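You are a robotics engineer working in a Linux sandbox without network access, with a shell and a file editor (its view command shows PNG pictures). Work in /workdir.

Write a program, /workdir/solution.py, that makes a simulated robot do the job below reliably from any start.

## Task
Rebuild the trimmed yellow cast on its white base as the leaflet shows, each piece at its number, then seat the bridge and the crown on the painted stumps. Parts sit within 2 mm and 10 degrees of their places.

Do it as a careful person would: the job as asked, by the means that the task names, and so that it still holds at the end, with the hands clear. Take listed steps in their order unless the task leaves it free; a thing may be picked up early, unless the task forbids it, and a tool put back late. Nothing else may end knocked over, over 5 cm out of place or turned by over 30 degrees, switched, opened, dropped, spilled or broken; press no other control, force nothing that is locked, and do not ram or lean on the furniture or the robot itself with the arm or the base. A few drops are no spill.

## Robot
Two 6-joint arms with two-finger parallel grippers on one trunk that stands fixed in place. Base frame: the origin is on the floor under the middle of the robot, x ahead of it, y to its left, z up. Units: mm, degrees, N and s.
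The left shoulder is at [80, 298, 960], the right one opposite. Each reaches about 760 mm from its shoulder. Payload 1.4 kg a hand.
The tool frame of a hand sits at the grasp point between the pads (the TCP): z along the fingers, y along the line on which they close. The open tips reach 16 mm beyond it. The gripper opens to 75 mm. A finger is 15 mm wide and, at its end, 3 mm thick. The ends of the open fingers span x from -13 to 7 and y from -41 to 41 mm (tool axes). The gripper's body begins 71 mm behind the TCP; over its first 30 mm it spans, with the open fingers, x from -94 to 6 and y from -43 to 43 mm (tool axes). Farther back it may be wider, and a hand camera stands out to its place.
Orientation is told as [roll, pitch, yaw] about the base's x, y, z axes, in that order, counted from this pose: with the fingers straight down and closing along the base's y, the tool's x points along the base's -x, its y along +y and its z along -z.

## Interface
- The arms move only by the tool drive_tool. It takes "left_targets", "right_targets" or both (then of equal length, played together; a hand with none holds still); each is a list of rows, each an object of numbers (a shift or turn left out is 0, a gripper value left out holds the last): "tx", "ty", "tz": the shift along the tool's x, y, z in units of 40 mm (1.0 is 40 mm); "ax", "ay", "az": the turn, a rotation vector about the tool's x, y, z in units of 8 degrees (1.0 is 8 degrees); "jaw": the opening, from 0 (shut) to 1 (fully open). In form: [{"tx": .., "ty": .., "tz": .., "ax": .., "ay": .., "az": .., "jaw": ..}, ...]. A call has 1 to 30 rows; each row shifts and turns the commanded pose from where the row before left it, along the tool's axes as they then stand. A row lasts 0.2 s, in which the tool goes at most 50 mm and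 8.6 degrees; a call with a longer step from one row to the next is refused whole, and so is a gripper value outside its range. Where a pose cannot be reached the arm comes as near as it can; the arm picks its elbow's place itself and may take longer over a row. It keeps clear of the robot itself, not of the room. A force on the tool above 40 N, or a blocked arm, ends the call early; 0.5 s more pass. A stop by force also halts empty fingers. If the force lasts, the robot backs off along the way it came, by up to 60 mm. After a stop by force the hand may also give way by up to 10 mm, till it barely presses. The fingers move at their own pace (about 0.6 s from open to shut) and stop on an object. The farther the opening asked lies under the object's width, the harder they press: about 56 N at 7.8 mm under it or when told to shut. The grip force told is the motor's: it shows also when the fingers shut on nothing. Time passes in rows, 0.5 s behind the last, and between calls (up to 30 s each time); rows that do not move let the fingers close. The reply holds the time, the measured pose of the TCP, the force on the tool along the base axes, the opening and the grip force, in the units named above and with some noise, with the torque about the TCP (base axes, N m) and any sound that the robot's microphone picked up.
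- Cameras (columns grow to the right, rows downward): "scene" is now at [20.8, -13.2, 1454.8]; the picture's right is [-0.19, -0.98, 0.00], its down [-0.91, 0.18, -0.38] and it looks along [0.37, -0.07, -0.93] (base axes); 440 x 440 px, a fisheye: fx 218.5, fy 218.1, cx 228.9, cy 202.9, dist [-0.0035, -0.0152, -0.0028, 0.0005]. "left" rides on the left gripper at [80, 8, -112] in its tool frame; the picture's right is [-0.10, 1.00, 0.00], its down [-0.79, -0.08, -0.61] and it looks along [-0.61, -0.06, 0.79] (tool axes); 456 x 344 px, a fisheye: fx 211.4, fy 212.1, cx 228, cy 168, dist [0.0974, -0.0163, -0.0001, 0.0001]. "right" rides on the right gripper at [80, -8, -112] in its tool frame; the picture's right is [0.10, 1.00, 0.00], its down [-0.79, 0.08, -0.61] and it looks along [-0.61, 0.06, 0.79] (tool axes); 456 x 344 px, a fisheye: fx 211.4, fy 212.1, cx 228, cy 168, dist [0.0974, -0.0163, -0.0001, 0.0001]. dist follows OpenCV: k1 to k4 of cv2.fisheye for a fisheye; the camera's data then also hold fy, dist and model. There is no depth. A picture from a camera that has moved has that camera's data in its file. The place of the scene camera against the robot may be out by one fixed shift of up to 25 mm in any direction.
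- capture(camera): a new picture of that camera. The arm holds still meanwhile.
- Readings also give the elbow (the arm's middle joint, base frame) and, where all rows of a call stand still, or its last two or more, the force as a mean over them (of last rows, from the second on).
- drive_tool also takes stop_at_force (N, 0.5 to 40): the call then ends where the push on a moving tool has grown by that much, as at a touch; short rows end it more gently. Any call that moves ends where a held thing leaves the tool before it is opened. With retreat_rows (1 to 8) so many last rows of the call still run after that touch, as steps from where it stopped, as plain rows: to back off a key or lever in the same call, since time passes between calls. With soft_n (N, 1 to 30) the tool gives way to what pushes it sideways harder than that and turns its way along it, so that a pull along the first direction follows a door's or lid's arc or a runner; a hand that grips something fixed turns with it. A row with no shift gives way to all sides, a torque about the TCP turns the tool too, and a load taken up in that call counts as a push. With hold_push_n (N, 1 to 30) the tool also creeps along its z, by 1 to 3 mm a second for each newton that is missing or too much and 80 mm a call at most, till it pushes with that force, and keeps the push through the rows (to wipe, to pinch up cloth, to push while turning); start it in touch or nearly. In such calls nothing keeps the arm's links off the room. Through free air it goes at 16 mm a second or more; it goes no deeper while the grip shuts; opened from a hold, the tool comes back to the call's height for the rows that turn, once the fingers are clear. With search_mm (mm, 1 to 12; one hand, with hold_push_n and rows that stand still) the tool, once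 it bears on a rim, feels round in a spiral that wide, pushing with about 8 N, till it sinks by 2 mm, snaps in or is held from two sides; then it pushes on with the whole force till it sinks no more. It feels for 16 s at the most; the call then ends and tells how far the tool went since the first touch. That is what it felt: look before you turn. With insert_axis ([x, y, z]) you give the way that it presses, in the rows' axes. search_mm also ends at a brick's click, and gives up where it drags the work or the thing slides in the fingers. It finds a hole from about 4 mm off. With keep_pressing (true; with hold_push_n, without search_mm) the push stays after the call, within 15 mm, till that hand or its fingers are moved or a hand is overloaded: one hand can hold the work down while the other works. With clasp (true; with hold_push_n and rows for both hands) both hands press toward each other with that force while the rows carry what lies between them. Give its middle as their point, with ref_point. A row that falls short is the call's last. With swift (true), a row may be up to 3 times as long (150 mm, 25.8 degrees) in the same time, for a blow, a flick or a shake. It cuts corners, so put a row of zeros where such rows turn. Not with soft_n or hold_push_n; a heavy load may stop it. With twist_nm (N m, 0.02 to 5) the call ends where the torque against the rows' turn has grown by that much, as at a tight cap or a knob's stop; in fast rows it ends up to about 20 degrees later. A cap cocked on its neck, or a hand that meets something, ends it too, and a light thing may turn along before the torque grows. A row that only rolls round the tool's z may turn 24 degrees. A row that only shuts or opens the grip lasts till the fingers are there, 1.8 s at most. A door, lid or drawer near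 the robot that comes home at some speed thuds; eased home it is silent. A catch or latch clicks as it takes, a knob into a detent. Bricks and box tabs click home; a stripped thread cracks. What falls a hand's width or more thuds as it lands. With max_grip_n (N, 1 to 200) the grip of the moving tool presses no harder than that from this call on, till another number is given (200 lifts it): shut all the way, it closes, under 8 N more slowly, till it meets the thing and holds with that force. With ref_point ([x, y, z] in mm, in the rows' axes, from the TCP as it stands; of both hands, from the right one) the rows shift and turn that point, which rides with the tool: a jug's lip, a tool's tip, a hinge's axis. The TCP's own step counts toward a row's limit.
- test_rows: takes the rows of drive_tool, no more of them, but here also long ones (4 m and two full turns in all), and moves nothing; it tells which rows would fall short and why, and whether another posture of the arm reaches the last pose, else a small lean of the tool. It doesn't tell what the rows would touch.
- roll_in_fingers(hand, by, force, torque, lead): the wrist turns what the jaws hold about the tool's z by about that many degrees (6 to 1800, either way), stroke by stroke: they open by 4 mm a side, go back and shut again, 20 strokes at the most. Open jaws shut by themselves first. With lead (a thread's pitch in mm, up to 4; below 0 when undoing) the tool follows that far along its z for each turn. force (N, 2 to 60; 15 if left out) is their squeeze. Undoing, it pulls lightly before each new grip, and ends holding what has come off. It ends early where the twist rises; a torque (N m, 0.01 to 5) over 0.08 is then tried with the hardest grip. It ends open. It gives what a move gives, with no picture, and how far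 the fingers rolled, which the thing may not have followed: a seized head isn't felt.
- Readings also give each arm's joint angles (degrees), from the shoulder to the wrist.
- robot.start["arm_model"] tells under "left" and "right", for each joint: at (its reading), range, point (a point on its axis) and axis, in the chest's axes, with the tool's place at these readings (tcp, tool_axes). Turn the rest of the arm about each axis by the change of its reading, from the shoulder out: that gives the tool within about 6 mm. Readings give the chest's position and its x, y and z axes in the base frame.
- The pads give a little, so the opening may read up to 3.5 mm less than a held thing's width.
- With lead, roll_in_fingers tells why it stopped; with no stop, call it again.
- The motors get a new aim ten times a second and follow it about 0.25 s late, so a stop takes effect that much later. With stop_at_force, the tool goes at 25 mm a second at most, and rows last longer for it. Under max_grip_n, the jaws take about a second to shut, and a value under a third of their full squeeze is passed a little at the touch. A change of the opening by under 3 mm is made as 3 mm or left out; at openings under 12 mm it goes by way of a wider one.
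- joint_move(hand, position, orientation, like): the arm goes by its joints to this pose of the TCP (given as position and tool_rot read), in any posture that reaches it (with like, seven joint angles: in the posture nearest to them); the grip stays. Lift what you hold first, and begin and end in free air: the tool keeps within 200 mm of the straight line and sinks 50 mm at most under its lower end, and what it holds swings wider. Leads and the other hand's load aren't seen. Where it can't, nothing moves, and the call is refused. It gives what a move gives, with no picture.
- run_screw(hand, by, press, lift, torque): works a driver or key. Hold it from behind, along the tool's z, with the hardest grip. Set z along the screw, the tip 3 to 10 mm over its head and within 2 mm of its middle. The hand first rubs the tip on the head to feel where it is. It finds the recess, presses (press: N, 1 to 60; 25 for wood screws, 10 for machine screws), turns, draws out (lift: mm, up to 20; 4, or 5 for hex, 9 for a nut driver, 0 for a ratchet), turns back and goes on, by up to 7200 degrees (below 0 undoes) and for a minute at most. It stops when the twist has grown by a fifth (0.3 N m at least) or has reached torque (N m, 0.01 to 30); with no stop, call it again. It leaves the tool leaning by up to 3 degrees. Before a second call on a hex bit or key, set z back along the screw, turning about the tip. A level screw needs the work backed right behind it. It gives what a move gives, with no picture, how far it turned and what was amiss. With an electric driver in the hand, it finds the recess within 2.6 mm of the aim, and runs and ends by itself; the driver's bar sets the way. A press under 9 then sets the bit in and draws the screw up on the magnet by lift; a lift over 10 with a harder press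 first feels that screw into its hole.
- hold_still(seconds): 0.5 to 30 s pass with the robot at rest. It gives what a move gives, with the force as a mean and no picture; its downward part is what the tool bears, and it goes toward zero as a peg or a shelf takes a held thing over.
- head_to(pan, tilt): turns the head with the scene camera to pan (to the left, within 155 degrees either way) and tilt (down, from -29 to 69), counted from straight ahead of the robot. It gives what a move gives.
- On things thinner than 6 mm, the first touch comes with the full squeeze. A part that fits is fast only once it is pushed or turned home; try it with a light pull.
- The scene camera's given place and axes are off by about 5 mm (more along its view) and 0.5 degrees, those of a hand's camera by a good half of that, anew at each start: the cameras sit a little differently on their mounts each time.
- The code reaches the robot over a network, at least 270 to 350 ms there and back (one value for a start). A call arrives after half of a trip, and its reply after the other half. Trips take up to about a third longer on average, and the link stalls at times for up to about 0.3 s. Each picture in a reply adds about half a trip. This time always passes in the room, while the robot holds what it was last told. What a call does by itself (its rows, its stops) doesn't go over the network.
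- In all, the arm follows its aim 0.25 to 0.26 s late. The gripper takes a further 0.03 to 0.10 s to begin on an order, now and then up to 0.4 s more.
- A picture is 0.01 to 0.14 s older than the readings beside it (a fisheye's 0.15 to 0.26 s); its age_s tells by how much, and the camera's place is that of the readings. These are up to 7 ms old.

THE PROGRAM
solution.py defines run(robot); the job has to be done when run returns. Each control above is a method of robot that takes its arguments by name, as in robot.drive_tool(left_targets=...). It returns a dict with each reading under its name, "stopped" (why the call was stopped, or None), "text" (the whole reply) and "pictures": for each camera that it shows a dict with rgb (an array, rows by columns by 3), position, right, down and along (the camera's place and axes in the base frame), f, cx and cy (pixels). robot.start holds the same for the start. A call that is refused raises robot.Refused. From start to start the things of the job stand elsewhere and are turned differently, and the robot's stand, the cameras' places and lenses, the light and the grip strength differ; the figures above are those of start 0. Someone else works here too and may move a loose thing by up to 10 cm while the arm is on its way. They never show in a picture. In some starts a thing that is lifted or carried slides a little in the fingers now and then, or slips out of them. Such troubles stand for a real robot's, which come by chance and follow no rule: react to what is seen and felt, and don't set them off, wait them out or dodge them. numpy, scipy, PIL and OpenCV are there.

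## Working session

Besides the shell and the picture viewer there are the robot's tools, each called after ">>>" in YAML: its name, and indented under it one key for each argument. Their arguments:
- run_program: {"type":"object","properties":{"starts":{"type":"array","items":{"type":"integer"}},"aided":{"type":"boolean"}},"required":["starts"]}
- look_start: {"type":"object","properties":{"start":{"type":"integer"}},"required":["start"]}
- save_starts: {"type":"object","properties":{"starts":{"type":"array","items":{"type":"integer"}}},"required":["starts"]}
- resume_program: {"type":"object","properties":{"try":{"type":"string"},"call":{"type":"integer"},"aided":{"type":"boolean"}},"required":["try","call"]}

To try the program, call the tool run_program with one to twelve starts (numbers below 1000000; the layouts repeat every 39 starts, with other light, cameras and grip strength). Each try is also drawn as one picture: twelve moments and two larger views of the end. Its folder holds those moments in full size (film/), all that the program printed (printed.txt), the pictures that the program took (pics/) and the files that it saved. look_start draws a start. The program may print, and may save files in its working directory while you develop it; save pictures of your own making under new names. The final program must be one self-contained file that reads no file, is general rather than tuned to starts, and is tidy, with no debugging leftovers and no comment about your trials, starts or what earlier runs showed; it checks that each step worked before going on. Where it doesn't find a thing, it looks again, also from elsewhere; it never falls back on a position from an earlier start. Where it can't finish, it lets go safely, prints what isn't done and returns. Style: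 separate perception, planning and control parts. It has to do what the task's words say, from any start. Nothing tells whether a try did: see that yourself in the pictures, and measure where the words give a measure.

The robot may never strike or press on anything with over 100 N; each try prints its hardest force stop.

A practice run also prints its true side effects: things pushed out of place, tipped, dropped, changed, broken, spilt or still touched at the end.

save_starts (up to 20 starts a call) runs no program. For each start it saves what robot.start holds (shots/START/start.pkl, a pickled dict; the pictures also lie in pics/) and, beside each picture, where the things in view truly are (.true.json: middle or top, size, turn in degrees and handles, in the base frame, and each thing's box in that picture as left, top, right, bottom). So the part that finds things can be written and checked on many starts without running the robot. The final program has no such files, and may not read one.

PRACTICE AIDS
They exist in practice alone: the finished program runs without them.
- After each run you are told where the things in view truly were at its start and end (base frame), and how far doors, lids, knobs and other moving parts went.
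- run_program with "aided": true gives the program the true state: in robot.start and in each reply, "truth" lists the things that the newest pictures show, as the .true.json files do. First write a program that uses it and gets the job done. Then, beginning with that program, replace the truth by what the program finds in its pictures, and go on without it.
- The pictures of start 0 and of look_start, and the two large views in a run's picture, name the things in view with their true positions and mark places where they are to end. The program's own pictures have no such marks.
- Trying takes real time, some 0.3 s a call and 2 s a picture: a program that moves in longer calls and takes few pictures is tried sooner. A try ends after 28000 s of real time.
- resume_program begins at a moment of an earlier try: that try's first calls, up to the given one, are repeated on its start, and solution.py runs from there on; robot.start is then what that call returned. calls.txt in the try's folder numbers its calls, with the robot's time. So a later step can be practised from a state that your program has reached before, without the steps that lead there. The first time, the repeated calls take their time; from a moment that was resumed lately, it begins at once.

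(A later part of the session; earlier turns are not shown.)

```bash
cd /workdir && cat src/20_models.py
```

```text
# ======================================================================================
# The things of the job, as shapes.
# ======================================================================================

BENCH = 740.0
BASE_HEIGHT = 54.0

# In the base's frame the top face is at z = 0 and the front teeth are toward -y.
BASE_OUTLINE = [(12.01, -40.81), (30.22, -30.70), (41.23, -8.66), (41.24, 23.52), (30.16, 35.65)]
# Sockets 1 to 7: x, y, the angle of the outward direction, and the outer and inner widths.
SOCKETS = [(-25.49, 12.54, 185.4, 5.35, 3.68), (-23.89, 2.18, 193.5, 5.35, 3.68), (-21.04, -6.49, 203.1, 5.35, 3.68),
           (-11.57, -19.51, 234.6, 9.34, 5.75), (14.63, -16.95, 316.2, 9.34, 5.75), (23.99, 2.22, 346.5, 5.35, 3.68),
           (25.60, 12.55, 354.6, 5.35, 3.68)]
SOCKET_LENGTH = 8.03
BASE_DIGITS = [(-37.2, 11.3), (-35.3, -0.5), (-31.6, -10.9), (-18.2, -28.9), (23.0, -24.9), (35.2, -0.4), (37.2, 12.3)]


def prism(outline, bottom, top):
    return [(x, y, z) for z in (bottom, top) for x, y in outline]


def box(low, high):
    return np.array(list(itertools.product(*zip(low, high))), float)


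def ring(radius, count=16):
    angles = np.arange(count) * 2 * np.pi / count
    return radius * np.c_[np.cos(angles), np.sin(angles)]


def socket_pose(index):
    """A socket's mouth in the base's frame: its -y points out of the arch."""
    x, y, outward, _, _ = SOCKETS[index]
    return shift(x, y, 0) @ turn("z", outward + 90)


def base_shape():
    outline = BASE_OUTLINE + [(-x, y) for x, y in BASE_OUTLINE[::-1]]
    half, holes = SOCKET_LENGTH / 2, []
    for index, (_, _, _, outer, inner) in enumerate(SOCKETS):
        mouth = [(-outer / 2, -half, 0), (outer / 2, -half, 0), (inner / 2, half, 0), (-inner / 2, half, 0)]
        holes.append((apply(socket_pose(index), mouth), (0, 0, 1), "dark"))
    return Shape([(prism(outline, -13, 0), "white"), (prism(ring(49), -16, -12), "hidden")], holes, spacing=1.3)


BASE = base_shape()

# The cast is an arch that is sawn into seven pieces. Places on it are lengths from the front's middle.
# A piece's frame is at the root of its peg, with x along the arch and -y pointing out of it.
PIECE_NAMES = ("red die", "gap piece", "blue die", "short front piece", "long front piece", "green die", "molar piece")
CUTS = (-53.1, -43.25, -32.5, -24.65, 0.0, 32.5, 43.25, 53.1)
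PEG_PLACES = (-48.3, -37.82, -28.64, -12.31, 16.31, 37.82, 48.3)
SAW_GAP, PEG_LENGTH, STUMP_FOOT, STUMP_HEIGHT = 0.7, 9.8, 13.3, 4.6
# Half of a cross-section, as (y, z).
DIE_SECTION = ((7, 0), (7, 10.4), (3.5, STUMP_FOOT))
GAP_SECTION = ((7, 0), (7, 9.85), (4.05, 11.7), (1.4, 12.5))
GUM_SECTION = ((7, 0), (7, 9.9), (4.5, 12.5), (2.0, 14.0))
# Place, width, depth, height, and the share of the width and of the depth that is left near the top.
TEETH = ((2.5, 4.1, 5.1, 20.6, 1.0, 0.54), (8.2, 4.8, 5.1, 20.7, 1.0, 0.54), (14.65, 5.8, 7.2, 20.6, 0.82, 0.59),
         (21.4, 5.6, 8.1, 19.8, 1.0, 0.94), (28.6, 6.4, 8.3, 19.7, 0.91, 0.94), (48.3, 9.3, 9.7, 20.4, 1.0, 0.98))
# Length, outer width and inner width, at the root and at the tip.
SMALL_PEG, LARGE_PEG = ((7.1, 3.8, 2.8), (5.8, 2.6, 1.85)), ((7.1, 7.9, 4.9), (5.6, 6.5, 4.1))
# The colour, and the width and depth at the foot and at the top.
STUMPS = {0: ("red", (5.5, 6.0), (4.2, 4.8)), 2: ("blue", (3.3, 5.1), (2.4, 3.9)), 5: ("green", (5.5, 6.0), (4.2, 4.8))}
# The porcelain teeth, by the piece that they sit on: width, depth and height of the rim and of three rings.
CAPS = {0: ((7.3, 8.2, 0), (9.2, 10.3, 2.8), (9.5, 10.0, 5.5), (7.7, 7.9, 7.6)),
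        1: ((5.4, 4.9, 1.2), (10.3, 10.5, 3.0), (10.5, 10.1, 5.6), (8.3, 7.7, 7.7)),
        2: ((4.8, 6.3, 0), (6.6, 8.5, 3.4), (6.8, 8.0, 5.7), (4.4, 6.4, 7.8)),
        5: ((7.6, 7.9, 0), (9.8, 10.4, 3.0), (9.9, 10.2, 5.5), (8.4, 8.2, 7.6))}
# The racks: a board, and the height at which the porcelain sits on its posts.
RACK_SIZE, RACK_TOP, POST_HEIGHT = (48.0, 190.0), 14.8, 7.5


def arch_pose(place):
    x = 26.04 * np.sin(np.linspace(-1.5, 1.5, 601))
    y = 23.83 - 46.87 * (1 - np.abs(x / 26.04) ** 2.25) ** (1 / 2.25)
    length = np.r_[0, np.cumsum(np.hypot(np.diff(x), np.diff(y)))]
    angle = np.degrees(np.arctan2(np.gradient(y), np.gradient(x)))
    x, y, angle = (np.interp(place + length[-1] / 2, length, column) for column in (x, y, angle))
    return shift(x, y, 0) @ turn("z", angle)


def oval(width, depth, height, corners=8):
    circle = ring(1, 2 * corners)[1::2]
    outline = np.sign(circle) * np.abs(circle) ** 0.77 * [width, depth] * (0.49 + 0.24 / corners)
    return np.c_[outline, np.full(corners, height)]


def oblong(width, depth, height):
    return np.array([(x * width / 2, y * depth / 2, height) for x, y in ((-1, -1), (1, -1), (1, 1), (-1, 1))])


def tooth(width, depth, height, upper_width, upper_depth):
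    upper = width * upper_width, depth * upper_depth
    return np.vstack([oval(0.8 * width, 0.8 * depth, 12.6), oval(width, depth, 15.1),
                      oval(*upper, height - 1.7), oval(0.65 * upper[0], 0.6 * upper[1], height)])


def piece_shape(index):
    own = inverse(arch_pose(PEG_PLACES[index]))
    start, end = CUTS[index] + SAW_GAP / 2, CUTS[index + 1] - SAW_GAP / 2
    teeth = [(side * place, size) for place, *size in TEETH for side in (-1, 1)
             if start < side * place < end and index not in STUMPS]
    half = DIE_SECTION if index in STUMPS else GUM_SECTION if teeth else GAP_SECTION
    section = [(0, side * y, z) for y, z in half for side in (-1, 1)]
    slices = [apply(own @ arch_pose(place), section) for place in np.linspace(start, end, max(1, len(teeth)) + 1)]
    parts = [(np.vstack(pair), "yellow") for pair in zip(slices, slices[1:])]
    parts += [(apply(own @ arch_pose(place), tooth(*size)), "yellow") for place, size in teeth]
    peg = zip(LARGE_PEG if len(teeth) > 1 else SMALL_PEG, (0.3, -PEG_LENGTH))
    parts.append(([(side * width / 2, y * length / 2, z) for (length, outer, inner), z in peg
                   for y, width in ((-1, outer), (1, inner)) for side in (-1, 1)], "yellow"))
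    if index in STUMPS:
        colour, foot, top = STUMPS[index]
        parts.append((np.vstack([oblong(*foot, STUMP_FOOT - 0.1), oblong(*top, STUMP_FOOT + STUMP_HEIGHT)]), colour))
    return Shape(parts)


def porcelain_shape(middle, indices):
    """Porcelain teeth in the frame of the middle one, which is at the level of their rims."""
    parts = []
    for index in indices:
        rim, *rings = CAPS[index]
        points = np.vstack([oblong(*rim) if index in STUMPS else oval(*rim)] + [oval(*size, 12) for size in rings])
        parts.append((apply(inverse(arch_pose(PEG_PLACES[middle])) @ arch_pose(PEG_PLACES[index]), points), "porcelain"))
    return Shape(parts)


def resting_poses(shape):
    """The poses in which a shape lies steady on the plane z = 0, the steadiest first."""
    volumes = [ConvexHull(points).volume for points in shape.parts]
    middle = np.average([points.mean(0) for points in shape.parts], 0, volumes)
    hull, found = ConvexHull(shape.corners), []
    for plane in np.unique(hull.equations.round(3), axis=0):
        axes = Rotation.align_vectors([[0, 0, -1]], [plane[:3]])[0].as_matrix()
        points = (shape.corners - middle) @ axes.T
        height = -points[:, 2].min()
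        foot = ConvexHull(points[points[:, 2] < 0.25 - height, :2], qhull_options="QJ")
        found.append((-foot.equations[:, 2].max() / height, shift(0, 0, height) @ make_pose(axes) @ shift(*-middle)))
    poses = []
    for steadiness, pose in sorted(found, key=lambda item: -item[0]):
        if steadiness > 0.045 and all(pose[2, :3] @ other[2, :3] < 0.95 for other in poses):
            poses.append(pose)
    return poses


def rack_shape(middle=None, indices=()):
    """The bit of a rack under a part, in that part's frame, with the posts for those porcelain teeth."""
    top = -POST_HEIGHT if indices else 0.0
    posts = [(apply(inverse(arch_pose(PEG_PLACES[middle])) @ arch_pose(PEG_PLACES[index]),
                    np.vstack([oblong(*STUMPS[index][1], z) for z in (top, 0)])), "porcelain") for index in indices]
    return Shape([(box((-20, -20, top - RACK_TOP), (20, 20, top)), "wood")] + posts, spacing=20)


@dataclass(eq=False)
class Part:
    """A thing to be placed: its seat in the base's frame, and how high over that it enters.

    It stands upright on the plane z = -foot of its own frame. In a rack, its origin is at the height racked.
    """
    name: str
    shape: Shape
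    material: str
    seat: np.ndarray
    entry: float
    foot: float
    racked: float
    rack: Shape

    def __post_init__(self):
        self.hull = self.shape.corners[ConvexHull(self.shape.corners).vertices]
        self.middle = (self.hull.min(0) + self.hull.max(0)) / 2
        self.upright = shift(*-self.middle[:2], self.foot)
        self.rests = [self.upright] + [pose for pose in resting_poses(self.shape) if lean(pose) > 15][:9]


PIECES = [Part(name, piece_shape(index), "yellow", arch_pose(PEG_PLACES[index]), PEG_LENGTH, PEG_LENGTH, RACK_TOP, rack_shape())
          for index, name in enumerate(PIECE_NAMES)]
BRIDGE, CROWN = (Part(name, porcelain_shape(middle, indices), "porcelain", PIECES[middle].seat @ shift(0, 0, STUMP_FOOT),
                      STUMP_HEIGHT, 0.0, RACK_TOP + POST_HEIGHT, rack_shape(middle, [k for k in indices if k in STUMPS]))
                 for name, middle, indices in (("bridge", 1, (0, 1, 2)), ("crown", 5, (5,))))
PARTS = PIECES + [BRIDGE, CROWN]


def set_in_order(parts):
    return [part for part in PARTS if part in parts]


@functools.lru_cache(maxsize=None)
def cast_shape(seated):
    """The base with those parts in their seats."""
    lumps = list(zip(BASE.parts, BASE.materials))
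    for part in seated:
        lumps += [(apply(part.seat, points), material) for points, material in zip(part.shape.parts, part.shape.materials)]
    return Shape(lumps, [mark for mark, piece in zip(BASE.marks, PIECES) if piece not in seated], spacing=1.3)


# The leaflet's frame is on the bench under the middle of its lower edge, with y toward its back.
LEAFLET_WIDTH, LEAFLET_LENGTH, LEAFLET_LEAN, LEAFLET_DEPTH = 420.0, 297.0, 30.0, 193.0
LEAFLET_FACE = shift(0, 0, 7.5) @ turn("x", -LEAFLET_LEAN)
LEAFLET = Shape([(apply(LEAFLET_FACE, box((-LEAFLET_WIDTH / 2, 0, 0), (LEAFLET_WIDTH / 2, 1, LEAFLET_LENGTH))), "white")], spacing=6)

# The hand, in its tool frame.
CAMERA_AXES = np.array([[-0.0978, 0.9952, 0.0], [-0.7864, -0.0773, -0.6127], [-0.6098, -0.0599, 0.7903]]).T
FULL_OPENING = 75.0


def camera_mount(hand):
    mirror = np.diag([1.0, 1.0 if hand == "left" else -1.0, 1.0])
    axes = mirror @ CAMERA_AXES @ np.diag([mirror[1, 1], 1, 1])
    return make_pose(Rotation.from_matrix(axes).as_matrix(), mirror @ [80, 8, -112])


# Cuts through a finger: z, the x of its back edge, and from the closing plane the y of the inner
# and outer face at its front edge and of the inner face at its back edge.
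FINGER_FRONT = 6.0
FINGER_CUTS = ((15.4, -6.7, 0.0, 2.55, 0.0), (-11.7, -32.0, 1.2, 7.44, 1.2), (-38.0, -64.0, 3.0, 18.4, 5.0), (-60.0, -90.0, 4.0, 24.0, 6.0))
# The corners of a finger's inner face, and the point between the pads that a grip is steered by.
PAD_CORNERS = np.array([(6.5, 0, 16), (-5.5, 0, 16), (-32, 0, -11.7), (-64, 0, -38), (6.5, 0, -38)])
PAD_MIDDLE = np.array([0.0, 0.0, 12.0])


@functools.lru_cache(maxsize=None)
def fingers_shape(tenths):
    """Both fingers in the tool's frame, at an opening in tenths of a mm."""
    parts = []
    for side in (-1, 1):
        cuts = [[(x, side * (tenths / 20 + y), z) for x, y in ((FINGER_FRONT, inner), (FINGER_FRONT, outer), (back, rear), (back, rear + 0.5 * outer))]
                for z, back, inner, outer, rear in FINGER_CUTS]
        parts += [(cuts[0] + cuts[1], "black"), (cuts[1] + cuts[2], "black"), (cuts[2] + cuts[3], "hidden")]
    return Shape(parts, spacing=1.5)


def fingers(opening):
    return fingers_shape(max(0, round(10 * opening)))
```

```bash
cd /workdir && cat src/30_tracking.py src/35_finding.py
```

```text
# ======================================================================================
# Perception: pictures, and the fit of a known shape to their edges.
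# ======================================================================================

# Middle and spread of log(red / green) and log(blue / green), for each kind of surface.
CHROMA = {
    "yellow": ((0.11, -0.74), (0.15, 0.30)),
    "white": ((0.01, -0.02), (0.09, 0.11)),
    "porcelain": ((0.05, -0.10), (0.10, 0.15)),
    "bench": ((-0.20, -0.10), (0.10, 0.11)),
    "wood": ((0.21, -0.25), (0.09, 0.11)),
    "red": ((1.00, -0.20), (0.55, 0.30)),
    "green": ((-0.80, -0.50), (0.42, 0.28)),
    "blue": ((-0.50, 0.55), (0.35, 0.35)),
}


def likeness(rgb, material):
    """How far colours look like that surface, from 0 to 1."""
    middle, spread = CHROMA[material]
    rgb = np.maximum(rgb, 0) + 4
    off = ((np.log(rgb[..., 0] / rgb[..., 1]) - middle[0]) / spread[0]) ** 2 \
        + ((np.log(rgb[..., 2] / rgb[..., 1]) - middle[1]) / spread[1]) ** 2
    darkest = 20 if np.hypot(*middle) < 0.5 else 8
    return np.clip((rgb.max(-1) - darkest) / 16, 0, 1) / (1 + (off / 1.2) ** 2)


class Picture:
    """A fisheye picture and the pose of its camera."""

    def __init__(self, data, white=(1, 1, 1)):
        self.rgb = np.asarray(data["rgb"], np.float32) / np.float32(white)
        self.focal = np.array([data["f"], data["fy"]])
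        self.centre = np.array([data["cx"], data["cy"]])
        self.distortion = list(data["dist"])[::-1] + [1.0]
        axes = np.array([data["right"], data["down"], data["along"]]).T
        self.camera = make_pose(Rotation.from_matrix(axes).as_matrix(), data["position"])
        self.bright = max(np.percentile(self.rgb[::4, ::4].max(-1), 90), 140)
        self.joints = None
        self.opening = None
        self._maps = {}

    def balanced(self, white):
        self.rgb, self._maps = self.rgb / np.float32(white), {}
        return self

    def pixels(self, points):
        """Where points of the camera's frame show."""
        across = np.hypot(points[..., 0], points[..., 1]) + 1e-9
        angle = np.minimum(np.arctan2(across, points[..., 2]), 1.7)
        scale = angle * np.polyval(self.distortion, angle ** 2) / across
        return points[..., :2] * scale[..., None] * self.focal + self.centre

    def rays(self, pixels):
        """The unit rays through pixels, in the camera's frame."""
        plane = (np.asarray(pixels, float) - self.centre) / self.focal
        radius = angle = np.hypot(plane[..., 0], plane[..., 1]) + 1e-9
        for _ in range(6):
            angle = radius / np.polyval(self.distortion, angle ** 2)
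        return np.concatenate([plane * (np.sin(angle) / radius)[..., None], np.cos(angle)[..., None]], -1)

    def project(self, points):
        return self.pixels(apply(inverse(self.camera), points))

    def on_level(self, pixels, height):
        """Where the rays through pixels meet a level plane."""
        rays = self.rays(pixels) @ self.camera[:3, :3].T
        return self.camera[:3, 3] + rays * (height - self.camera[2, 3]) / np.minimum(rays[..., 2:], -1e-6)

    def covers(self, pixels, border=3):
        size = np.array(self.rgb.shape[1::-1])
        return (((pixels >= border) & (pixels <= size - 1 - border)).all(-1)
                & (np.linalg.norm(pixels - self.centre, axis=-1) < 228 - border))

    def sample(self, pixels, image=None, interpolation=cv2.INTER_LINEAR):
        image = self.rgb if image is None else image
        grid = np.asarray(pixels, np.float32).reshape(-1, pixels.shape[-2], 2)
        values = cv2.remap(image, grid, None, interpolation)
        return values.reshape(pixels.shape[:-1] + image.shape[2:])

    def map_of(self, material):
        if material not in self._maps:
            self._maps[material] = likeness(cv2.GaussianBlur(self.rgb, (0, 0), 0.6), material).astype(np.float32)
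        return self._maps[material]


def nudged(pose, change):
    """The pose shifted, and turned about its own origin, along the axes of its parent frame."""
    return make_pose(from_twist(change)[:3, :3] @ pose[:3, :3], pose[:3, 3] + change[:3])


def change_between(a, b):
    return np.r_[b[:3, 3] - a[:3, 3], Rotation.from_matrix(b[:3, :3] @ a[:3, :3].T).as_rotvec()]


def information(shifts, turns):
    """The information matrix of independent spreads in mm and in degrees."""
    return np.diag(np.r_[np.broadcast_to(shifts, 3), np.radians(np.broadcast_to(turns, 3))] ** -2.0)


@dataclass
class View:
    """A picture, with its camera and the bodies that may hide things, in the frame of a fit."""
    picture: Picture
    camera: np.ndarray
    others: list = field(default_factory=list)
    steadiness: np.ndarray = field(default_factory=lambda: information(1e-3, 1e-3))
    shaded: bool = False

    def gloom(self, rgb):
        """How far colours are too dark to tell anything, if the thing sought is in the hand's shade."""
        return np.clip(4 - 12 * rgb.max(-1) / self.picture.bright, 0, 1) * self.shaded

    def meets(self, bodies, pixels):
        """The distance to the first of the bodies along each pixel's ray, its material and part."""
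        rays = self.picture.rays(pixels) @ self.camera[:3, :3].T
        nearest = np.full(len(rays), np.inf)
        material, part = np.full(len(rays), "", "U8"), np.full(len(rays), -1)
        for index, (shape, pose) in enumerate(bodies):
            distance, which = shape.cast(apply(inverse(pose), self.camera[:3, 3]), rays @ pose[:3, :3])
            nearer = distance < nearest
            nearest[nearer] = distance[nearer]
            material[nearer] = np.array(shape.materials)[which[nearer]]
            part[nearer] = which[nearer] if index == 0 else -1
        return nearest, material, part


class Edges:
    """The edges that a view shows within some pixels of those of a shape at a guessed pose."""

    STEP, PEAKS, NOISE, CLUTTER = 0.5, 3, 0.3, 0.06

    def __init__(self, view, shape, pose, reach):
        self.view, self.shape = view, shape
        self._choose(pose)
        self.offsets = np.zeros((len(self.index), self.PEAKS))
        self.scores = np.zeros((len(self.index), self.PEAKS))
        if len(self.index):
            self._measure(reach)

    def _pixels(self, pose, points):
        return self.view.picture.pixels(apply(inverse(self.view.camera) @ pose, points))

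    def _choose(self, pose):
        """Keeps the outline, the sharp creases and the marks, as far as nothing hides them."""
        shape, picture = self.shape, self.view.picture
        sight = apply(inverse(pose), self.view.camera[:3, 3]) - shape.points
        facing = np.stack([(normal * unit(sight)).sum(1) for normal in (shape.n1, shape.n2)])
        outline = (facing[0] > 0) != (facing[1] > 0)
        mark = (shape.part < 0) & (facing[0] > 0.15)
        crease = (facing.min(0) > 0.15) & shape.sharp
        index = np.flatnonzero((outline | mark | crease) & (shape.material != "hidden"))
        points, tangent = shape.points[index], shape.tangent[index]
        distance = np.linalg.norm(sight[index], axis=1)
        pixels = self._pixels(pose, points)
        along = (self._pixels(pose, points + 0.1 * tangent) - pixels) / 0.1
        outward = np.where(mark[index, None], np.cross(tangent, shape.n1[index]), (shape.n1 + shape.n2)[index])
        normal = unit(along)[:, ::-1] * [1, -1]
        normal *= np.sign(((self._pixels(pose, points + 0.1 * outward) - pixels) * normal).sum(1))[:, None]
        bodies = [(shape, pose)] + self.view.others
        probes = np.vstack([pixels - 0.5 * normal, pixels + 1.2 * normal])
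        depth, material, part = (np.split(a, 2) for a in self.view.meets(bodies, probes))
        own = np.where(mark[index], part[0], shape.part[index])
        hidden = [(depth[k] < distance - 1.5) & ((part[k] != own) | (part[k] < 0)) for k in (0, 1)]
        scale = np.linalg.norm(along, axis=1)
        keep = ~hidden[0] & ~hidden[1] & picture.covers(pixels)
        keep &= outline[index] | (shape.to_corner[index] * scale > 0.8)
        self.index, self.pixels, self.normal = index[keep], pixels[keep], normal[keep]
        self.material, self.behind = shape.material[self.index], material[1][keep]
        self.faint = self.material == self.behind
        self.weight = np.minimum(shape.length[self.index] * scale[keep] / 2, 1) * np.where(self.faint, 0.5, 1)

    def _measure(self, reach):
        """Finds the steps in colour across each edge, and rates them by the colours on their sides."""
        steps = np.arange(-reach - 2, reach + 2.01, self.STEP)
        lines = self.pixels[:, None] + steps[:, None] * self.normal[:, None]
        side = 0.7 * self.normal[:, None, ::-1] * [1, -1]
        profile = sum(self.view.picture.sample(lines + k * side, interpolation=cv2.INTER_CUBIC) for k in (-1, 0, 1)) / 3
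        slope = np.sqrt(((profile[:, 2:] - profile[:, :-2]) ** 2).mean(2))
        before, height, after = slope[:, 1:-3], slope[:, 2:-2], slope[:, 3:-1]
        inside, outside = profile[:, :-6], profile[:, 6:]
        contrast = height / (2.0 + 0.03 * profile[:, 3:-3].mean(2))
        score = (height > before) * (height >= after) * contrast ** 2 / (1 + contrast ** 2)
        for material in np.unique(self.material):
            rows = self.material == material
            if material in CHROMA:
                alike = likeness(outside[rows], material)
                dark = self.view.gloom(inside[rows]) * (outside[rows].sum(2) > inside[rows].sum(2))
                score[rows] *= 0.08 + 0.92 * np.maximum(likeness(inside[rows], material), 0.7 * dark)
                if material != "white":
                    score[rows] *= 1 - 0.8 * np.where(self.faint[rows, None], 1 - alike, alike)
                else:
                    brighter = inside[rows].mean(2) / (inside[rows].mean(2) + outside[rows].mean(2) + 1)
                    score[rows] *= np.clip(3 * brighter - 0.5, 0.1, 1)
            else:
                score[rows] *= outside[rows].sum(2) > inside[rows].sum(2)
        offsets = steps[3:-3] + self.STEP * np.clip(0.5 * (before - after) / (before - 2 * height + after - 1e-6), -1, 1)
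        best = np.argsort(-score * np.exp(-0.5 * (offsets / reach) ** 2), axis=1)[:, :self.PEAKS]
        self.offsets, self.scores = np.take_along_axis(offsets, best, 1), np.take_along_axis(score, best, 1)

    def misses(self, pose, tolerance):
        """For each edge point: how far it is from the picture's edge, and how surely that is its own."""
        moved = ((self._pixels(pose, self.shape.points[self.index]) - self.pixels) * self.normal).sum(1)
        gaps = self.offsets - moved[:, None]
        belief = self.scores * np.exp(-0.5 * (gaps / tolerance) ** 2)
        total = belief.sum(1)
        return (belief * gaps).sum(1) / (total + 1e-12), total / (total + self.CLUTTER), total

    def slopes(self, pose):
        """How each edge point moves across its edge as it shifts along the axes of the fit."""
        points = apply(pose, self.shape.points[self.index])
        probes = points + np.vstack([np.zeros(3), 0.01 * np.eye(3)])[:, None]
        pixels = self._pixels(np.eye(4), probes)
        return ((pixels[1:] - pixels[0]) * self.normal).sum(2).T / 0.01, points - pose[:3, 3]

    def equations(self, pose, tolerance):
        gaps, sureness, _ = self.misses(pose, tolerance)
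        slopes, arms = self.slopes(pose)
        jacobian = np.c_[slopes, np.cross(arms, slopes)]
        weighted = jacobian.T * self.weight * sureness / max(self.NOISE, 0.6 * tolerance) ** 2
        return weighted @ jacobian, weighted @ gaps

    def support(self, pose):
        """The length of the clear edges that were found, and of those that should show."""
        clear = self.weight * ~self.faint
        return clear @ np.minimum(self.misses(pose, 0.6)[2] / 0.4, 1), clear.sum()


@dataclass
class Fit:
    pose: np.ndarray
    information: np.ndarray
    support: float
    evidence: float
    poses: list


def fit_shape(shape, guess, prior, views, reaches=(5, 3, 2, 2), expected=None, shifts=0):
    """The pose at which the shape's edges lie on those of the views.

    prior is the information that the expected pose (by default the guess) carries. Each view
    may see the shape a little off the common pose, as far as its steadiness allows; shifts
    are first guesses of that.
    """
    pose, expected = guess, guess if expected is None else expected
    slack = np.zeros((len(views), 6))
    slack[:, :3] = shifts
    for reach in reaches:
        edges = [Edges(view, shape, nudged(pose, own), reach) for view, own in zip(views, slack)]
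        for tolerance in np.maximum(reach * np.array([0.55, 0.4, 0.3, 0.22]), 0.45):
            total, pull, terms = prior.copy(), prior @ change_between(pose, expected), []
            for view, found, own in zip(views, edges, slack):
                hessian, gradient = found.equations(nudged(pose, own), tolerance)
                give = np.linalg.inv(hessian + view.steadiness)
                rest = give @ (gradient - view.steadiness @ own)
                total += hessian - hessian @ give @ hessian
                pull += gradient - hessian @ rest
                terms.append((rest, give @ hessian))
            step = np.linalg.solve(total, pull)
            pose = nudged(pose, step)
            slack += [rest - coupling @ step for rest, coupling in terms]
    poses = [nudged(pose, own) for own in slack]
    found, due = np.sum([e.support(own) for e, own in zip(edges, poses)], axis=0)
    return Fit(pose, total, found / (due + 1), found, poses)


# ======================================================================================
# Perception: finding things without a close guess.
# ======================================================================================

def level_grid(middle, half, step, height):
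    """Points on a level plane around a middle, indexed by x and y."""
    x, y = (np.arange(m - h, m + h + step / 2, step) for m, h in zip(middle[:2], np.broadcast_to(half, 2)))
    return np.dstack([*np.meshgrid(x, y, indexing="ij"), np.full((len(x), len(y)), float(height))])


def find_white_disc(picture, middle, half):
    """The likeliest middle of the base: a white disc that has bench or wood around it."""
    step = 2.5
    grid = level_grid(middle, np.add(half, 70), step, BENCH + BASE_HEIGHT - 8)
    pixels = picture.project(grid)
    white, yellow, bench, wood = (picture.sample(pixels, picture.map_of(m)) for m in ("white", "yellow", "bench", "wood"))
    white *= np.clip((picture.sample(pixels).mean(2) - 40) / 25, 0, 1)
    radius = step * np.hypot(*np.mgrid[-28:29, -28:29])
    disc, rim = (mask.astype(np.float32) / mask.sum() for mask in (radius < 46, (radius > 53) & (radius < 68)))
    inside = white + 0.5 * yellow - bench - wood
    score = cv2.filter2D(inside, -1, disc) + cv2.filter2D(bench + wood - 0.5 * white, -1, rim)
    score = score[28:-28, 28:-28]
    best = np.unravel_index(score.argmax(), score.shape)
    return grid[28:-28, 28:-28][best] if score[best] > 0.45 else None


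def track_base(view, guess, seated=(), reaches=(5, 3, 2, 2), spread=(10, 5)):
    """Fits the base, with the parts that are seated on it, in one view."""
    return fit_shape(cast_shape(tuple(seated)), guess, information(*spread), [view], reaches)


def follow_base(view, guess, seated, play):
    """Fits the base near a guess that may be off by some play, from several starts if the first is in doubt."""
    fits = []
    for x, y in np.vstack([(0, 0), ring(play, 6)]):
        fits.append(track_base(view, shift(x, y, 0) @ guess, seated, (6, 4, 2, 2), (3, 0.8)))
        if fits[-1].support > 0.88 or not play:
            break
    return max(fits, key=lambda fit: fit.support)


def find_base(view, middle, half, seated=()):
    """Seeks the white disc, then in it the block's outline and its dark sockets and numbers."""
    centre = find_white_disc(view.picture, middle, half)
    if centre is None:
        return None
    step, top = 1.25, BENCH + BASE_HEIGHT
    grid = level_grid(centre, 90, step, top)
    grey = np.log(view.picture.sample(view.picture.project(grid)).min(2) + 5)
    white = view.picture.sample(view.picture.project(grid), view.picture.map_of("white"))
    square = np.ones((9, 9), np.uint8)
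    spots = np.minimum(cv2.morphologyEx(grey, cv2.MORPH_BLACKHAT, square), 0.6) * cv2.morphologyEx(white, cv2.MORPH_CLOSE, square)
    steps = np.minimum(np.hypot(*np.gradient(grey)), 0.12) * cv2.dilate(white, square[:3, :3]) / 0.2
    spots, steps = (cv2.GaussianBlur(m, (0, 0), 1.3) - cv2.GaussianBlur(m, (0, 0), 5) for m in (spots, steps))
    dark = np.array([socket[:2] for socket, piece in zip(SOCKETS, PIECES) if piece not in seated] + BASE_DIGITS)
    outline = BASE.points[(BASE.part == 0) & (BASE.points[:, 2] > -0.01), :2][::4]
    margin, rated = 42, []
    size = len(grid) - 2 * margin
    for angle, scale in itertools.product(range(0, 360, 5), (0.88, 0.94, 1.0, 1.06, 1.12)):
        score = 0
        for image, points in ((spots, dark), (steps, outline)):
            cells = np.round(points @ turn("z", angle)[:2, :2].T * scale / step).astype(int) + margin
            score = score + sum(image[i:i + size, j:j + size] for i, j in cells) / len(cells)
        i, j = np.unravel_index(score.argmax(), score.shape)
        eye = view.camera[:3, 3]
        rated.append((score[i, j], shift(*(eye + (grid[i + margin, j + margin] - eye) / scale)) @ turn("z", angle)))
    rated.sort(key=lambda item: -item[0])
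    fits = [track_base(view, guess, seated, (7, 5, 3, 2, 2)) for _, guess in rated[:8]]
    best = max(fits, key=lambda fit: fit.support)
    return best if best.support > 0.75 and best.evidence > 40 else None


def find_leaflet(pictures, middle, half, angles):
    """The pose at which the leaflet's outline is brightest inside against its outside."""
    across, up = np.linspace(-0.45, 0.45, 6) * LEAFLET_WIDTH, np.linspace(0.1, 0.9, 4) * LEAFLET_LENGTH
    rim = np.array([(x, 0, z) for x in across for z in (0, LEAFLET_LENGTH)]
                   + [(side * LEAFLET_WIDTH / 2, 0, z) for z in up for side in (-1, 1)])
    outward = np.array([(0, 0, side) for _ in across for side in (-1, 1)] + [(side, 0, 0) for _ in up for side in (-1, 1)])
    papers = [np.log(cv2.morphologyEx(p.rgb.min(2), cv2.MORPH_CLOSE, np.ones((3, 3))) + 30) for p in pictures]
    for step, band in ((12, 14), (4, 6), (1.5, 3)):
        places, best = level_grid(middle, half, step, BENCH).reshape(-1, 3), (-np.inf,)
        for angle in np.arange(angles[0], angles[1] + 0.1, step / 3):
            probes = [places[:, None] + apply(turn("z", angle) @ LEAFLET_FACE, rim + k * band * outward) for k in (-1, 1)]
            score = 0
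            for picture, paper in zip(pictures, papers):
                inner, outer = (picture.project(points) for points in probes)
                contrast = np.clip(picture.sample(inner, paper) - picture.sample(outer, paper), -0.1, 0.3)
                score = score + (contrast * picture.covers(inner) * picture.covers(outer)).mean(1)
            best = max(best, (score.max(), angle, tuple(places[score.argmax()])))
        score, angle, middle = best
        half, angles = 1.5 * step, (angle - step / 2, angle + step / 2)
    return shift(*middle) @ turn("z", angle) if score > 0.07 else None
```

```bash
cd /workdir && cat src/40_calibration.py src/45_survey.py src/47_following.py
```

```text
# ======================================================================================
# Perception: what the arms' readings miss, learnt from their views of the base.
# ======================================================================================

class Calibration:
    """An arm's true tool and camera: offsets of its joints, of its camera's mount and of its root."""

    SPREAD = np.array([0.8, 0.7, 0.7, 3.5, 1.5, 3.5, 3, 3, 3, 0.4, 0.4, 0.4, 4, 4, 3])
    HOME = np.array([0.0, 20, 90, 70, 90, 0])

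    def __init__(self, hand):
        self.kinematics = Kinematics(hand)
        self.nominal_mount = camera_mount(hand)
        self.white = np.ones(3)
        self.fingers = None
        self.take(np.zeros(len(self.SPREAD)))

    def take(self, values):
        self.values = values
        self.mount = nudged(self.nominal_mount, np.r_[values[6:9], np.radians(values[9:12])])
        home, off = self.kinematics.forward(np.array([self.HOME, self.HOME + values[:6]]))
        self.lift = shift(*(values[12:] + (home - off)[:3, 3]))

    def offsets(self, joints):
        """The fixed offsets, the sag of the outstretched arm, and that of the wrist under a tilted hand."""
        lift, fore, tilt = np.moveaxis(np.radians(np.cumsum(joints[..., 1:4] + self.values[1:4], -1)), -1, 0)
        arm = 0.6 * (np.sin(lift) + np.sin(fore) - 1.5)
        wrist = 0.5 * np.sin(tilt) + 0.12 * np.tanh(12 * np.sin(tilt))
        return self.values[:6] + arm[..., None] * np.eye(6)[1] + wrist[..., None] * np.eye(6)[3]

    def tool(self, joints):
        return self.lift @ self.kinematics.forward(joints + self.offsets(joints))

    def camera(self, joints):
        return self.tool(joints) @ self.mount

    def joints_for(self, poses):
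        joints = self.kinematics.solve(inverse(self.lift) @ poses)
        return joints - self.offsets(joints - self.values[:6])


class Sighting:
    """A thing as one arm's camera saw it, in that camera's frame."""

    def __init__(self, calibration, view, fit, doubt=(0.35, 0.12)):
        self.calibration, self.joints = calibration, view.picture.joints
        self.pose = inverse(view.camera) @ fit.pose
        axes = np.kron(np.eye(2), view.camera[:3, :3].T)
        covariance = axes @ np.linalg.inv(fit.information) @ axes.T + np.linalg.inv(information(*doubt))
        self.weight = np.linalg.cholesky(np.linalg.inv(covariance)).T

    def miss(self, camera, pose):
        return self.weight @ change_between(inverse(camera) @ pose, self.pose)


def sight_fingers(calibration, pictures):
    """Tells the calibration where its camera sees the open fingers. Returns whether it does."""
    views = [View(picture, calibration.nominal_mount) for picture in pictures]
    fit = fit_shape(fingers(pictures[0].opening), np.eye(4), information(3.5, 0.4), views, (12, 8, 6, 4, 3, 2))
    if fit.support > 0.6:
        calibration.fingers = Sighting(calibration, views[0], fit, (0.1, 1.0))
    return fit.support > 0.6


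def calibrate(sightings):
    """Fits the calibrations to sightings of the resting base. Returns its pose and each one's misfit."""
    calibrations = list({id(s.calibration): s.calibration for s in sightings}.values())
    first = sightings[0].calibration.camera(sightings[0].joints) @ sightings[0].pose
    trust = np.ones(len(sightings))

    def base_pose(x):
        return shift(x[0], x[1], BENCH + BASE_HEIGHT) @ turn("z", x[2])

    def misses(x):
        for calibration, values in zip(calibrations, x[3:].reshape(len(calibrations), -1)):
            calibration.take(values)
        base = base_pose(x)
        return np.array([s.miss(s.calibration.camera(s.joints), base) for s in sightings])

    def residuals(x):
        return np.concatenate([(misses(x) * trust[:, None]).ravel()] + [c.values / c.SPREAD for c in calibrations]
                              + [c.fingers.miss(c.mount, np.eye(4)) for c in calibrations if c.fingers])

    x = np.concatenate([[*first[:2, 3], heading(first)]] + [c.values for c in calibrations])
    for _ in range(4):
        x = least_squares(residuals, x, method="lm", xtol=1e-5).x
        misfit = np.linalg.norm(misses(x), axis=1)
        trust = 1 / np.sqrt(1 + (misfit / max(4, 1.5 * np.median(misfit))) ** 4)
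    return base_pose(x), misfit


# ======================================================================================
# Perception: the survey of the bench, and telling which part lies how.
# ======================================================================================

CELL = 3.0
GRID = level_grid((490, 0), (390, 540), CELL, BENCH)
CLUTTER = 58.0


def cell_of(points):
    index = np.round((points[..., :2] - GRID[0, 0, :2]) / CELL).astype(int)
    return np.clip(index[..., 0], 0, GRID.shape[0] - 1), np.clip(index[..., 1], 0, GRID.shape[1] - 1)


def disc(radius):
    size = 2 * int(round(radius)) + 1
    return cv2.getStructuringElement(cv2.MORPH_ELLIPSE, (size, size))


def white_gains(picture, base):
    """The gains that make the top of the base neutral."""
    points = apply(base, level_grid((0, 0), 28, 2, 0))
    colours = picture.sample(picture.project(points)).reshape(-1, 3)
    colours = colours[(colours.min(1) > 45) & (colours.max(1) < 250)]
    return np.median(colours / colours[:, 1:2], 0) / np.exp([0.01, 0, -0.02]) if len(colours) > 100 else np.ones(3)


class Survey:
    """Gathers what pictures tell of each cell of the bench: how low it is free, and its colour."""

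    LEVELS = np.array([0, 8, RACK_TOP, 24, 34, 46])
    RANGE = 340.0
    # Where parts are sought: their material, and the height of their middle on the bench or in a rack.
    LAYERS = (("yellow", 6.0), ("yellow", 17.0), ("porcelain", 4.5), ("porcelain", 26.0))

    def __init__(self):
        self.free = np.zeros((len(self.LEVELS),) + GRID.shape[:2], np.uint8)
        self.wood, self.seen = np.zeros((2,) + GRID.shape[:2], np.uint8)
        self.cleared = np.full(GRID.shape[:2], CLUTTER)
        self.ayes, self.noes = np.zeros((2, len(self.LAYERS)) + GRID.shape[:2], np.uint8)

    def add(self, picture):
        def at(height, mask):
            points = GRID + [0, 0, height]
            near = np.linalg.norm(points - picture.camera[:3, 3], axis=2) < self.RANGE
            pixels = picture.project(points[near])
            whole = np.round(pixels[picture.covers(pixels)]).astype(int)
            near[near] = picture.covers(pixels)
            values = np.zeros(near.shape + mask.shape[2:], np.uint8)
            values[near] = mask[whole[:, 1], whole[:, 0]]
            return values

        masks = {name: np.uint8(picture.map_of(name) > 0.45) for name in ("bench", "wood", "yellow", "porcelain")}
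        green = picture.rgb[..., 1]
        masks["bench"] &= green > max(50, 0.55 * np.percentile(np.r_[0, green[masks["bench"] > 0]], 80))
        bench, ground = cv2.erode(masks["bench"], disc(1)), cv2.erode(masks["bench"] | masks["wood"], disc(1))
        self.free += np.maximum.accumulate([at(level, ground if level >= RACK_TOP else bench) for level in self.LEVELS])
        self.wood += at(RACK_TOP, masks["wood"])
        self.seen += at(0, np.uint8(green > 30))
        masks["porcelain"] &= picture.rgb.min(2) > 40
        for layer, (material, height) in enumerate(self.LAYERS):
            mask = ndimage.grey_opening(masks[material], 2)
            votes = at(height, np.dstack([cv2.dilate(mask, disc(1)), ground & (1 - cv2.dilate(mask, disc(3)))]))
            self.ayes[layer] += votes[..., 0]
            self.noes[layer] += votes[..., 1]

    def bench(self):
        """The cells where the bench is bare."""
        bare = cv2.morphologyEx(np.uint8(self.free[0] >= np.maximum(2, 0.3 * self.seen)), cv2.MORPH_OPEN, disc(1))
        labels, count = ndimage.label(bare)
        return (np.bincount(labels.ravel()) > 150)[labels] & (bare > 0)

    def racks(self):
        """The cells of the wooden racks, with what stands on them."""
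        wood = cv2.morphologyEx(np.uint8((self.wood >= 2) & (self.free[0] <= self.wood // 3)), cv2.MORPH_OPEN, disc(2))
        labels, count = ndimage.label(cv2.morphologyEx(wood, cv2.MORPH_CLOSE, disc(7)) & np.uint8(self.free[0] <= 2 + self.wood // 3))
        return ndimage.binary_fill_holes((np.bincount(labels.ravel()) > 150)[labels] & (labels > 0))

    def extent(self):
        """The cells within the outline of the bench, as far as it was seen."""
        cells = np.zeros(GRID.shape[:2], np.uint8)
        if self.bench().any():
            cv2.fillConvexPoly(cells, cv2.convexHull(np.argwhere(self.bench())[:, ::-1].astype(np.int32)), 1)
        return cv2.dilate(cells, disc(1)) > 0

    def heights(self):
        """An upper bound of how high things stand in each cell; nothing stands beside the bench."""
        heights = np.r_[self.LEVELS, CLUTTER][(self.free < 2).sum(0)]
        heights[self.racks()] = RACK_TOP
        return np.where(cv2.erode(np.uint8(self.extent()), disc(4)) | ~self.bench().any(), heights, 0)

    def spots(self, material):
        """The places that show a material from several sides, the clearest first."""
        layers = [k for k, layer in enumerate(self.LAYERS) if layer[0] == material]
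        ayes, noes = self.ayes[layers].astype(np.float32), self.noes[layers].astype(np.float32)
        scores = ndimage.gaussian_filter((ayes - noes) / (ayes + noes + 1.5), (0, 0.8, 0.8)) * self.extent()
        if material == "porcelain":
            around = np.float32(disc(8)) - np.pad(disc(5), 3)
            scores[0] *= cv2.filter2D(np.float32(self.bench() | self.racks()), -1, around / around.sum()) > 0.7
            scores[1] *= cv2.erode(np.uint8(self.racks()), disc(2))
        score, spots = scores.max(0), []
        while score.max() > 0.25 and len(spots) < 20:
            cell = np.unravel_index(score.argmax(), score.shape)
            spots.append(GRID[cell] + [0, 0, self.LAYERS[layers[scores[(slice(None), *cell)].argmax()]][1]])
            score[np.linalg.norm(GRID - GRID[cell], axis=2) < 16] = 0
        return spots

    def rack_heading(self, point):
        """The heading of the rack under a point, whose y runs along it toward that point, or None."""
        labels = ndimage.label(self.racks())[0]
        cells = GRID[(labels == labels[cell_of(point)]) & (labels > 0)]
        if len(cells) * CELL ** 2 < 0.4 * np.prod(RACK_SIZE):
            return None
        middle, size, angle = cv2.minAreaRect(np.float32(cells[:, :2]))
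        angle += 90 * (size[0] > size[1])
        return angle + 180 * (turn("z", angle)[:2, 1] @ (point[:2] - middle) < 0)


def colour_map(picture, material):
    """How far each pixel looks like a part of that material, its painted stump included."""
    colours = ("yellow", "red", "green", "blue") if material == "yellow" else (material,)
    return np.max([picture.map_of(colour) for colour in colours], 0)


class Patch:
    """What a view shows of a material around a point, squared to the line of sight, to match outlines with."""

    STEP, HALF = 0.7, 36

    def __init__(self, view, material, point, reach):
        self.eye, self.point, self.margin = view.camera[:3, 3], point, int(reach / self.STEP)
        self.distance, along = np.linalg.norm(point - self.eye), unit(point - self.eye)
        across = unit(np.cross(along, view.camera[:3, 1]))
        self.axes = np.array([across, np.cross(along, across), along])
        cells = np.arange(-self.HALF - self.margin, self.HALF + self.margin + 1) * self.STEP
        points = point + np.dstack(np.meshgrid(cells, cells)) @ self.axes[:2]
        pixels = view.picture.pixels(apply(inverse(view.camera), points))
        depth, known, _ = (a.reshape(pixels.shape[:2]) for a in view.meets(view.others, pixels.reshape(-1, 2)))
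        telling = view.picture.covers(pixels) & (depth > self.distance - 8) & (known != material)
        telling &= view.gloom(view.picture.sample(pixels)) < 0.5
        colour = view.picture.sample(pixels, colour_map(view.picture, material))
        self.gains = np.float32(np.clip(4 * (colour - 0.35), -1, 1) * telling)
        self.penalty = 0.15 * ((np.mgrid[-self.margin:self.margin + 1, -self.margin:self.margin + 1] * self.STEP) ** 2).sum(0)

    def match(self, lumps):
        """The area (square mm) that convex lumps explain where they fit best, and the shift to there."""
        middle, mask = np.vstack(lumps).mean(0), np.zeros((2 * self.HALF + 1,) * 2, np.uint8)
        aside = (self.point - middle) @ self.axes[:2].T @ self.axes[:2]
        for points in lumps:
            local = (points + aside - self.eye) @ self.axes.T
            cells = local[:, :2] / local[:, 2:] * self.distance / self.STEP + self.HALF
            cv2.fillConvexPoly(mask, cv2.convexHull(np.int32(16 * cells)), 1, shift=4)
        scores = cv2.matchTemplate(self.gains, np.float32(mask), cv2.TM_CCORR) * self.STEP ** 2 - self.penalty
        row, column = np.unravel_index(scores.argmax(), scores.shape)
        move = (np.array([column, row]) - self.margin) * self.STEP @ self.axes[:2]
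        return scores[row, column], aside + move * ((middle - self.eye) @ self.axes[2]) / self.distance


def number_contrast(view, pose, side):
    """How much darker than its face the number's place shows on the outer (-1) or inner (1) face, or None."""
    normal = side * pose[:3, 1]
    if normal @ unit(view.camera[:3, 3] - pose[:3, 3]) < 0.4:
        return None
    points = apply(inverse(view.camera) @ pose @ shift(0, 7 * side, 5) @ turn("x", 90), level_grid((0, 0), (1.8, 2.7), 0.3, 0))
    red = view.picture.sample(view.picture.pixels(points))[..., 0]
    return 1 - np.percentile(red, 12) / max(np.percentile(red, 88), 1)


def agreement(part, fit, views):
    """How well a fitted part explains the views: by its edges, its area, its stump's colour and its number."""
    overlaps, stump, numbers = [], [], []
    for view, pose in zip(views, fit.poses):
        corners = view.picture.pixels(apply(inverse(view.camera) @ pose, part.hull))
        grid = np.moveaxis(np.mgrid[tuple(slice(int(low) - 8, int(high) + 9) for low, high in zip(corners.min(0), corners.max(0)))], 0, -1)
        _, material, index = (a.reshape(grid.shape[:2]) for a in view.meets([(part.shape, pose)] + view.others, grid.reshape(-1, 2)))
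        drawn = (index >= 0) & view.picture.covers(grid)
        near = (cv2.dilate(np.uint8(drawn), disc(8)) > 0) & (drawn | (material != part.material)) & view.picture.covers(grid)
        seen = near & (view.picture.sample(grid, colour_map(view.picture, part.material)) > 0.35)
        drawn &= seen | (view.gloom(view.picture.sample(grid)) < 0.5)
        overlaps.append((drawn & seen).sum() / ((drawn | seen).sum() + 1))
        if part.material == "yellow":
            for colour in ("red", "green", "blue"):
                painted, due = seen & (view.picture.sample(grid, view.picture.map_of(colour)) > 0.4), drawn & (material == colour)
                stump.append([(painted & due).sum(), (painted | due).sum()])
            contrasts = [(side, number_contrast(view, pose, side)) for side in (-1, 1)]
            numbers += [-side * np.clip(contrast - 0.2, -0.15, 0.15) for side, contrast in contrasts if contrast is not None]
    matched, due = np.sum(stump + [[10, 10]], 0)
    return np.mean(overlaps) + 0.5 * fit.support + 0.3 * (matched / due - 1) + np.sum(numbers) / max(1, len(numbers))


@dataclass
class Find:
    """A part as it was found, in a rack or not, with the height of the surface that bears it, if one does."""
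    part: Part
    pose: np.ndarray
    racked: bool = False
    floor: float = BENCH
    score: float = 0.0

    @property
    def middle(self):
        return apply(self.pose, self.part.middle)

    def lumps(self):
        """The convex lumps of it that can show."""
        return [apply(self.pose, points) for points in self.part.shape.parts if not self.racked or points[:, 2].min() > -1]

    def seen_in(self, view):
        """That view, with the rack as one more body that hides things."""
        return replace(view, others=view.others + [(self.part.rack, self.pose)] * self.racked)

    def prior(self, across, up, yaw):
        if self.floor is None:
            return information(across, yaw)
        tilt = 0.4 if lean(self.pose) < 1 else 3.0 if self.part.material == "yellow" else 8.0
        return information((across, across, up), (tilt, tilt, yaw))

    def moved_to(self, pose, score=0.0):
        """The find at a fitted pose, put back on what bears it."""
        if self.racked or (self.floor is not None and lean(self.pose) < 1):
            pose = shift(*pose[:2, 3], self.pose[2, 3]) @ turn("z", heading(pose))
        elif self.floor is not None:
            pose = shift(0, 0, self.floor - apply(pose, self.part.hull)[:, 2].min()) @ pose
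        return Find(self.part, pose, self.racked, self.floor, score)

    def raised(self, rise):
        return Find(self.part, shift(0, 0, rise) @ self.pose, self.racked, self.floor + rise, self.score)


def level_shift(views, point, moves):
    """The level shift of a point that agrees best with those that the views show across their lines of sight."""
    sights = [unit(point - view.camera[:3, 3]) for view in views]
    rows = np.vstack([(np.eye(3) - np.outer(sight, sight))[:, :2] for sight in sights])
    return np.r_[np.linalg.solve(rows.T @ rows + 0.02 * np.eye(2), rows.T @ np.concatenate(moves)), 0]


def refit(guess, views, patches, across, up, yaw):
    """Fits a find anew, from where its outline matches the views' colours."""
    moves = np.array([patch.match(guess.lumps())[1] for patch in patches])
    step = level_shift(views, guess.middle, moves)
    guess = guess.moved_to(shift(*step) @ guess.pose)
    sights = unit([guess.middle - view.camera[:3, 3] for view in views])
    rest = moves - step - ((moves - step) * sights).sum(1, keepdims=True) * sights
    views = [guess.seen_in(view) for view in views]
    fit = fit_shape(guess.part.shape, guess.pose, guess.prior(across, up, yaw), views, (4, 3, 2), shifts=rest)
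    discord = np.mean([np.sum((pose - fit.pose)[:3, 3] ** 2) for pose in fit.poses])
    return guess.moved_to(fit.pose, agreement(guess.part, fit, views) - 0.003 * discord), fit


def identify(parts, views, point, racked, floor, yaws):
    """Which of the parts, all of one material, lies at a point and how: the likely finds, the best first."""
    patches = [Patch(view, parts[0].material, point, 13) for view in views]
    guesses = []
    for part in parts:
        for rest in [shift(0, 0, part.racked - RACK_TOP - part.foot) @ part.upright] if racked else part.rests:
            finds = [Find(part, shift(*point[:2], floor) @ turn("z", yaw) @ rest, racked, floor) for yaw in yaws]
            area = np.array([sum(patch.match(find.lumps())[0] for patch in patches) for find in finds])
            best = (area >= np.maximum(np.roll(area, 1), np.roll(area, -1))) | (len(yaws) < 8)
            guesses += [(area[k], finds[k]) for k in np.flatnonzero(best & (area > 15 * len(views)))]
    guesses = sorted(guesses, key=lambda item: -item[0])[:8 + 2 * len(parts)]
    return sorted((refit(guess, views, patches, 6, 1.0, 15)[0] for _, guess in guesses), key=lambda find: -find.score)


# ======================================================================================
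# Perception: following a part into the fingers and onto its seat.
# ======================================================================================

def in_frame(view, frame, more=()):
    """A view in another frame, with more bodies that may hide things."""
    bodies = [(shape, inverse(frame) @ pose) for shape, pose in list(view.others) + list(more)]
    return replace(view, camera=inverse(frame) @ view.camera, others=bodies)


def track_held(view, part, held, down):
    """Fits a held part in a view in the tool's frame. Returns the fit, its score, and whether the part has slid.

    One view hardly tells how far off a part is, so it is taken to slide mostly downward.
    """
    steady = fit_shape(part.shape, held, information((0.4, 0.4, 0.4), (1.0, 0.6, 2.0)), [view], (3, 2))
    scores, fits = [agreement(part, steady, [view])], [steady]
    down = unit(down * [1, 0, 1])
    prior = information(1.0, (2, 8, 3))
    prior[:3, :3] = np.linalg.inv(np.diag([1.0, 0.3, 1.0]) + 9 * np.outer(down, down))
    for drop, angle in itertools.product((0, 3, 7), (0,) if steady.support > 0.6 else (0, -14, 14, -32, 32)):
        guess = shift(*PAD_MIDDLE + drop * down) @ turn("y", angle) @ shift(*-PAD_MIDDLE) @ held
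        fits.append(fit_shape(part.shape, guess, prior, [view], (5, 3, 2)))
        scores.append(agreement(part, fits[-1], [view]) - 0.08 - 0.002 * abs(angle))
    best = int(np.argmax(scores))
    note(kind='held',steady=(steady.support,scores[0],change_between(held,steady.pose)),free=(max(scores[1:]),change_between(held,fits[1+np.argmax(scores[1:])].pose)),slid=best>0) #DEV
    return fits[best], scores[best], best > 0


def fit_seated(views, base, part, seated):
    """Fits a part where it should sit. Returns its pose in the frame of its seat, and how well that agrees."""
    others, local = [other for other in seated if other is not part], []
    for view in views:
        fit = follow_base(in_frame(view, np.eye(4), [(part.shape, base @ part.seat)]), base, others, 3.5)
        if fit.support > 0.5:
            local.append(in_frame(view, fit.pose @ part.seat, [(cast_shape(tuple(others)), fit.pose)]))
            local[-1].steadiness = information(0.25, 0.3)
    if not local:
        raise BaseMoved("the base is not where it was")
    fits = [fit_shape(part.shape, shift(0, 0, height), information((0.2, 0.2, 2.0), 3), local, (4, 3, 2))
            for height in np.linspace(0, part.entry, 4)]
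    scores = [agreement(part, fit, local) - 0.004 * fit.pose[2, 3] for fit in fits]
    return fits[np.argmax(scores)].pose, max(scores)
```

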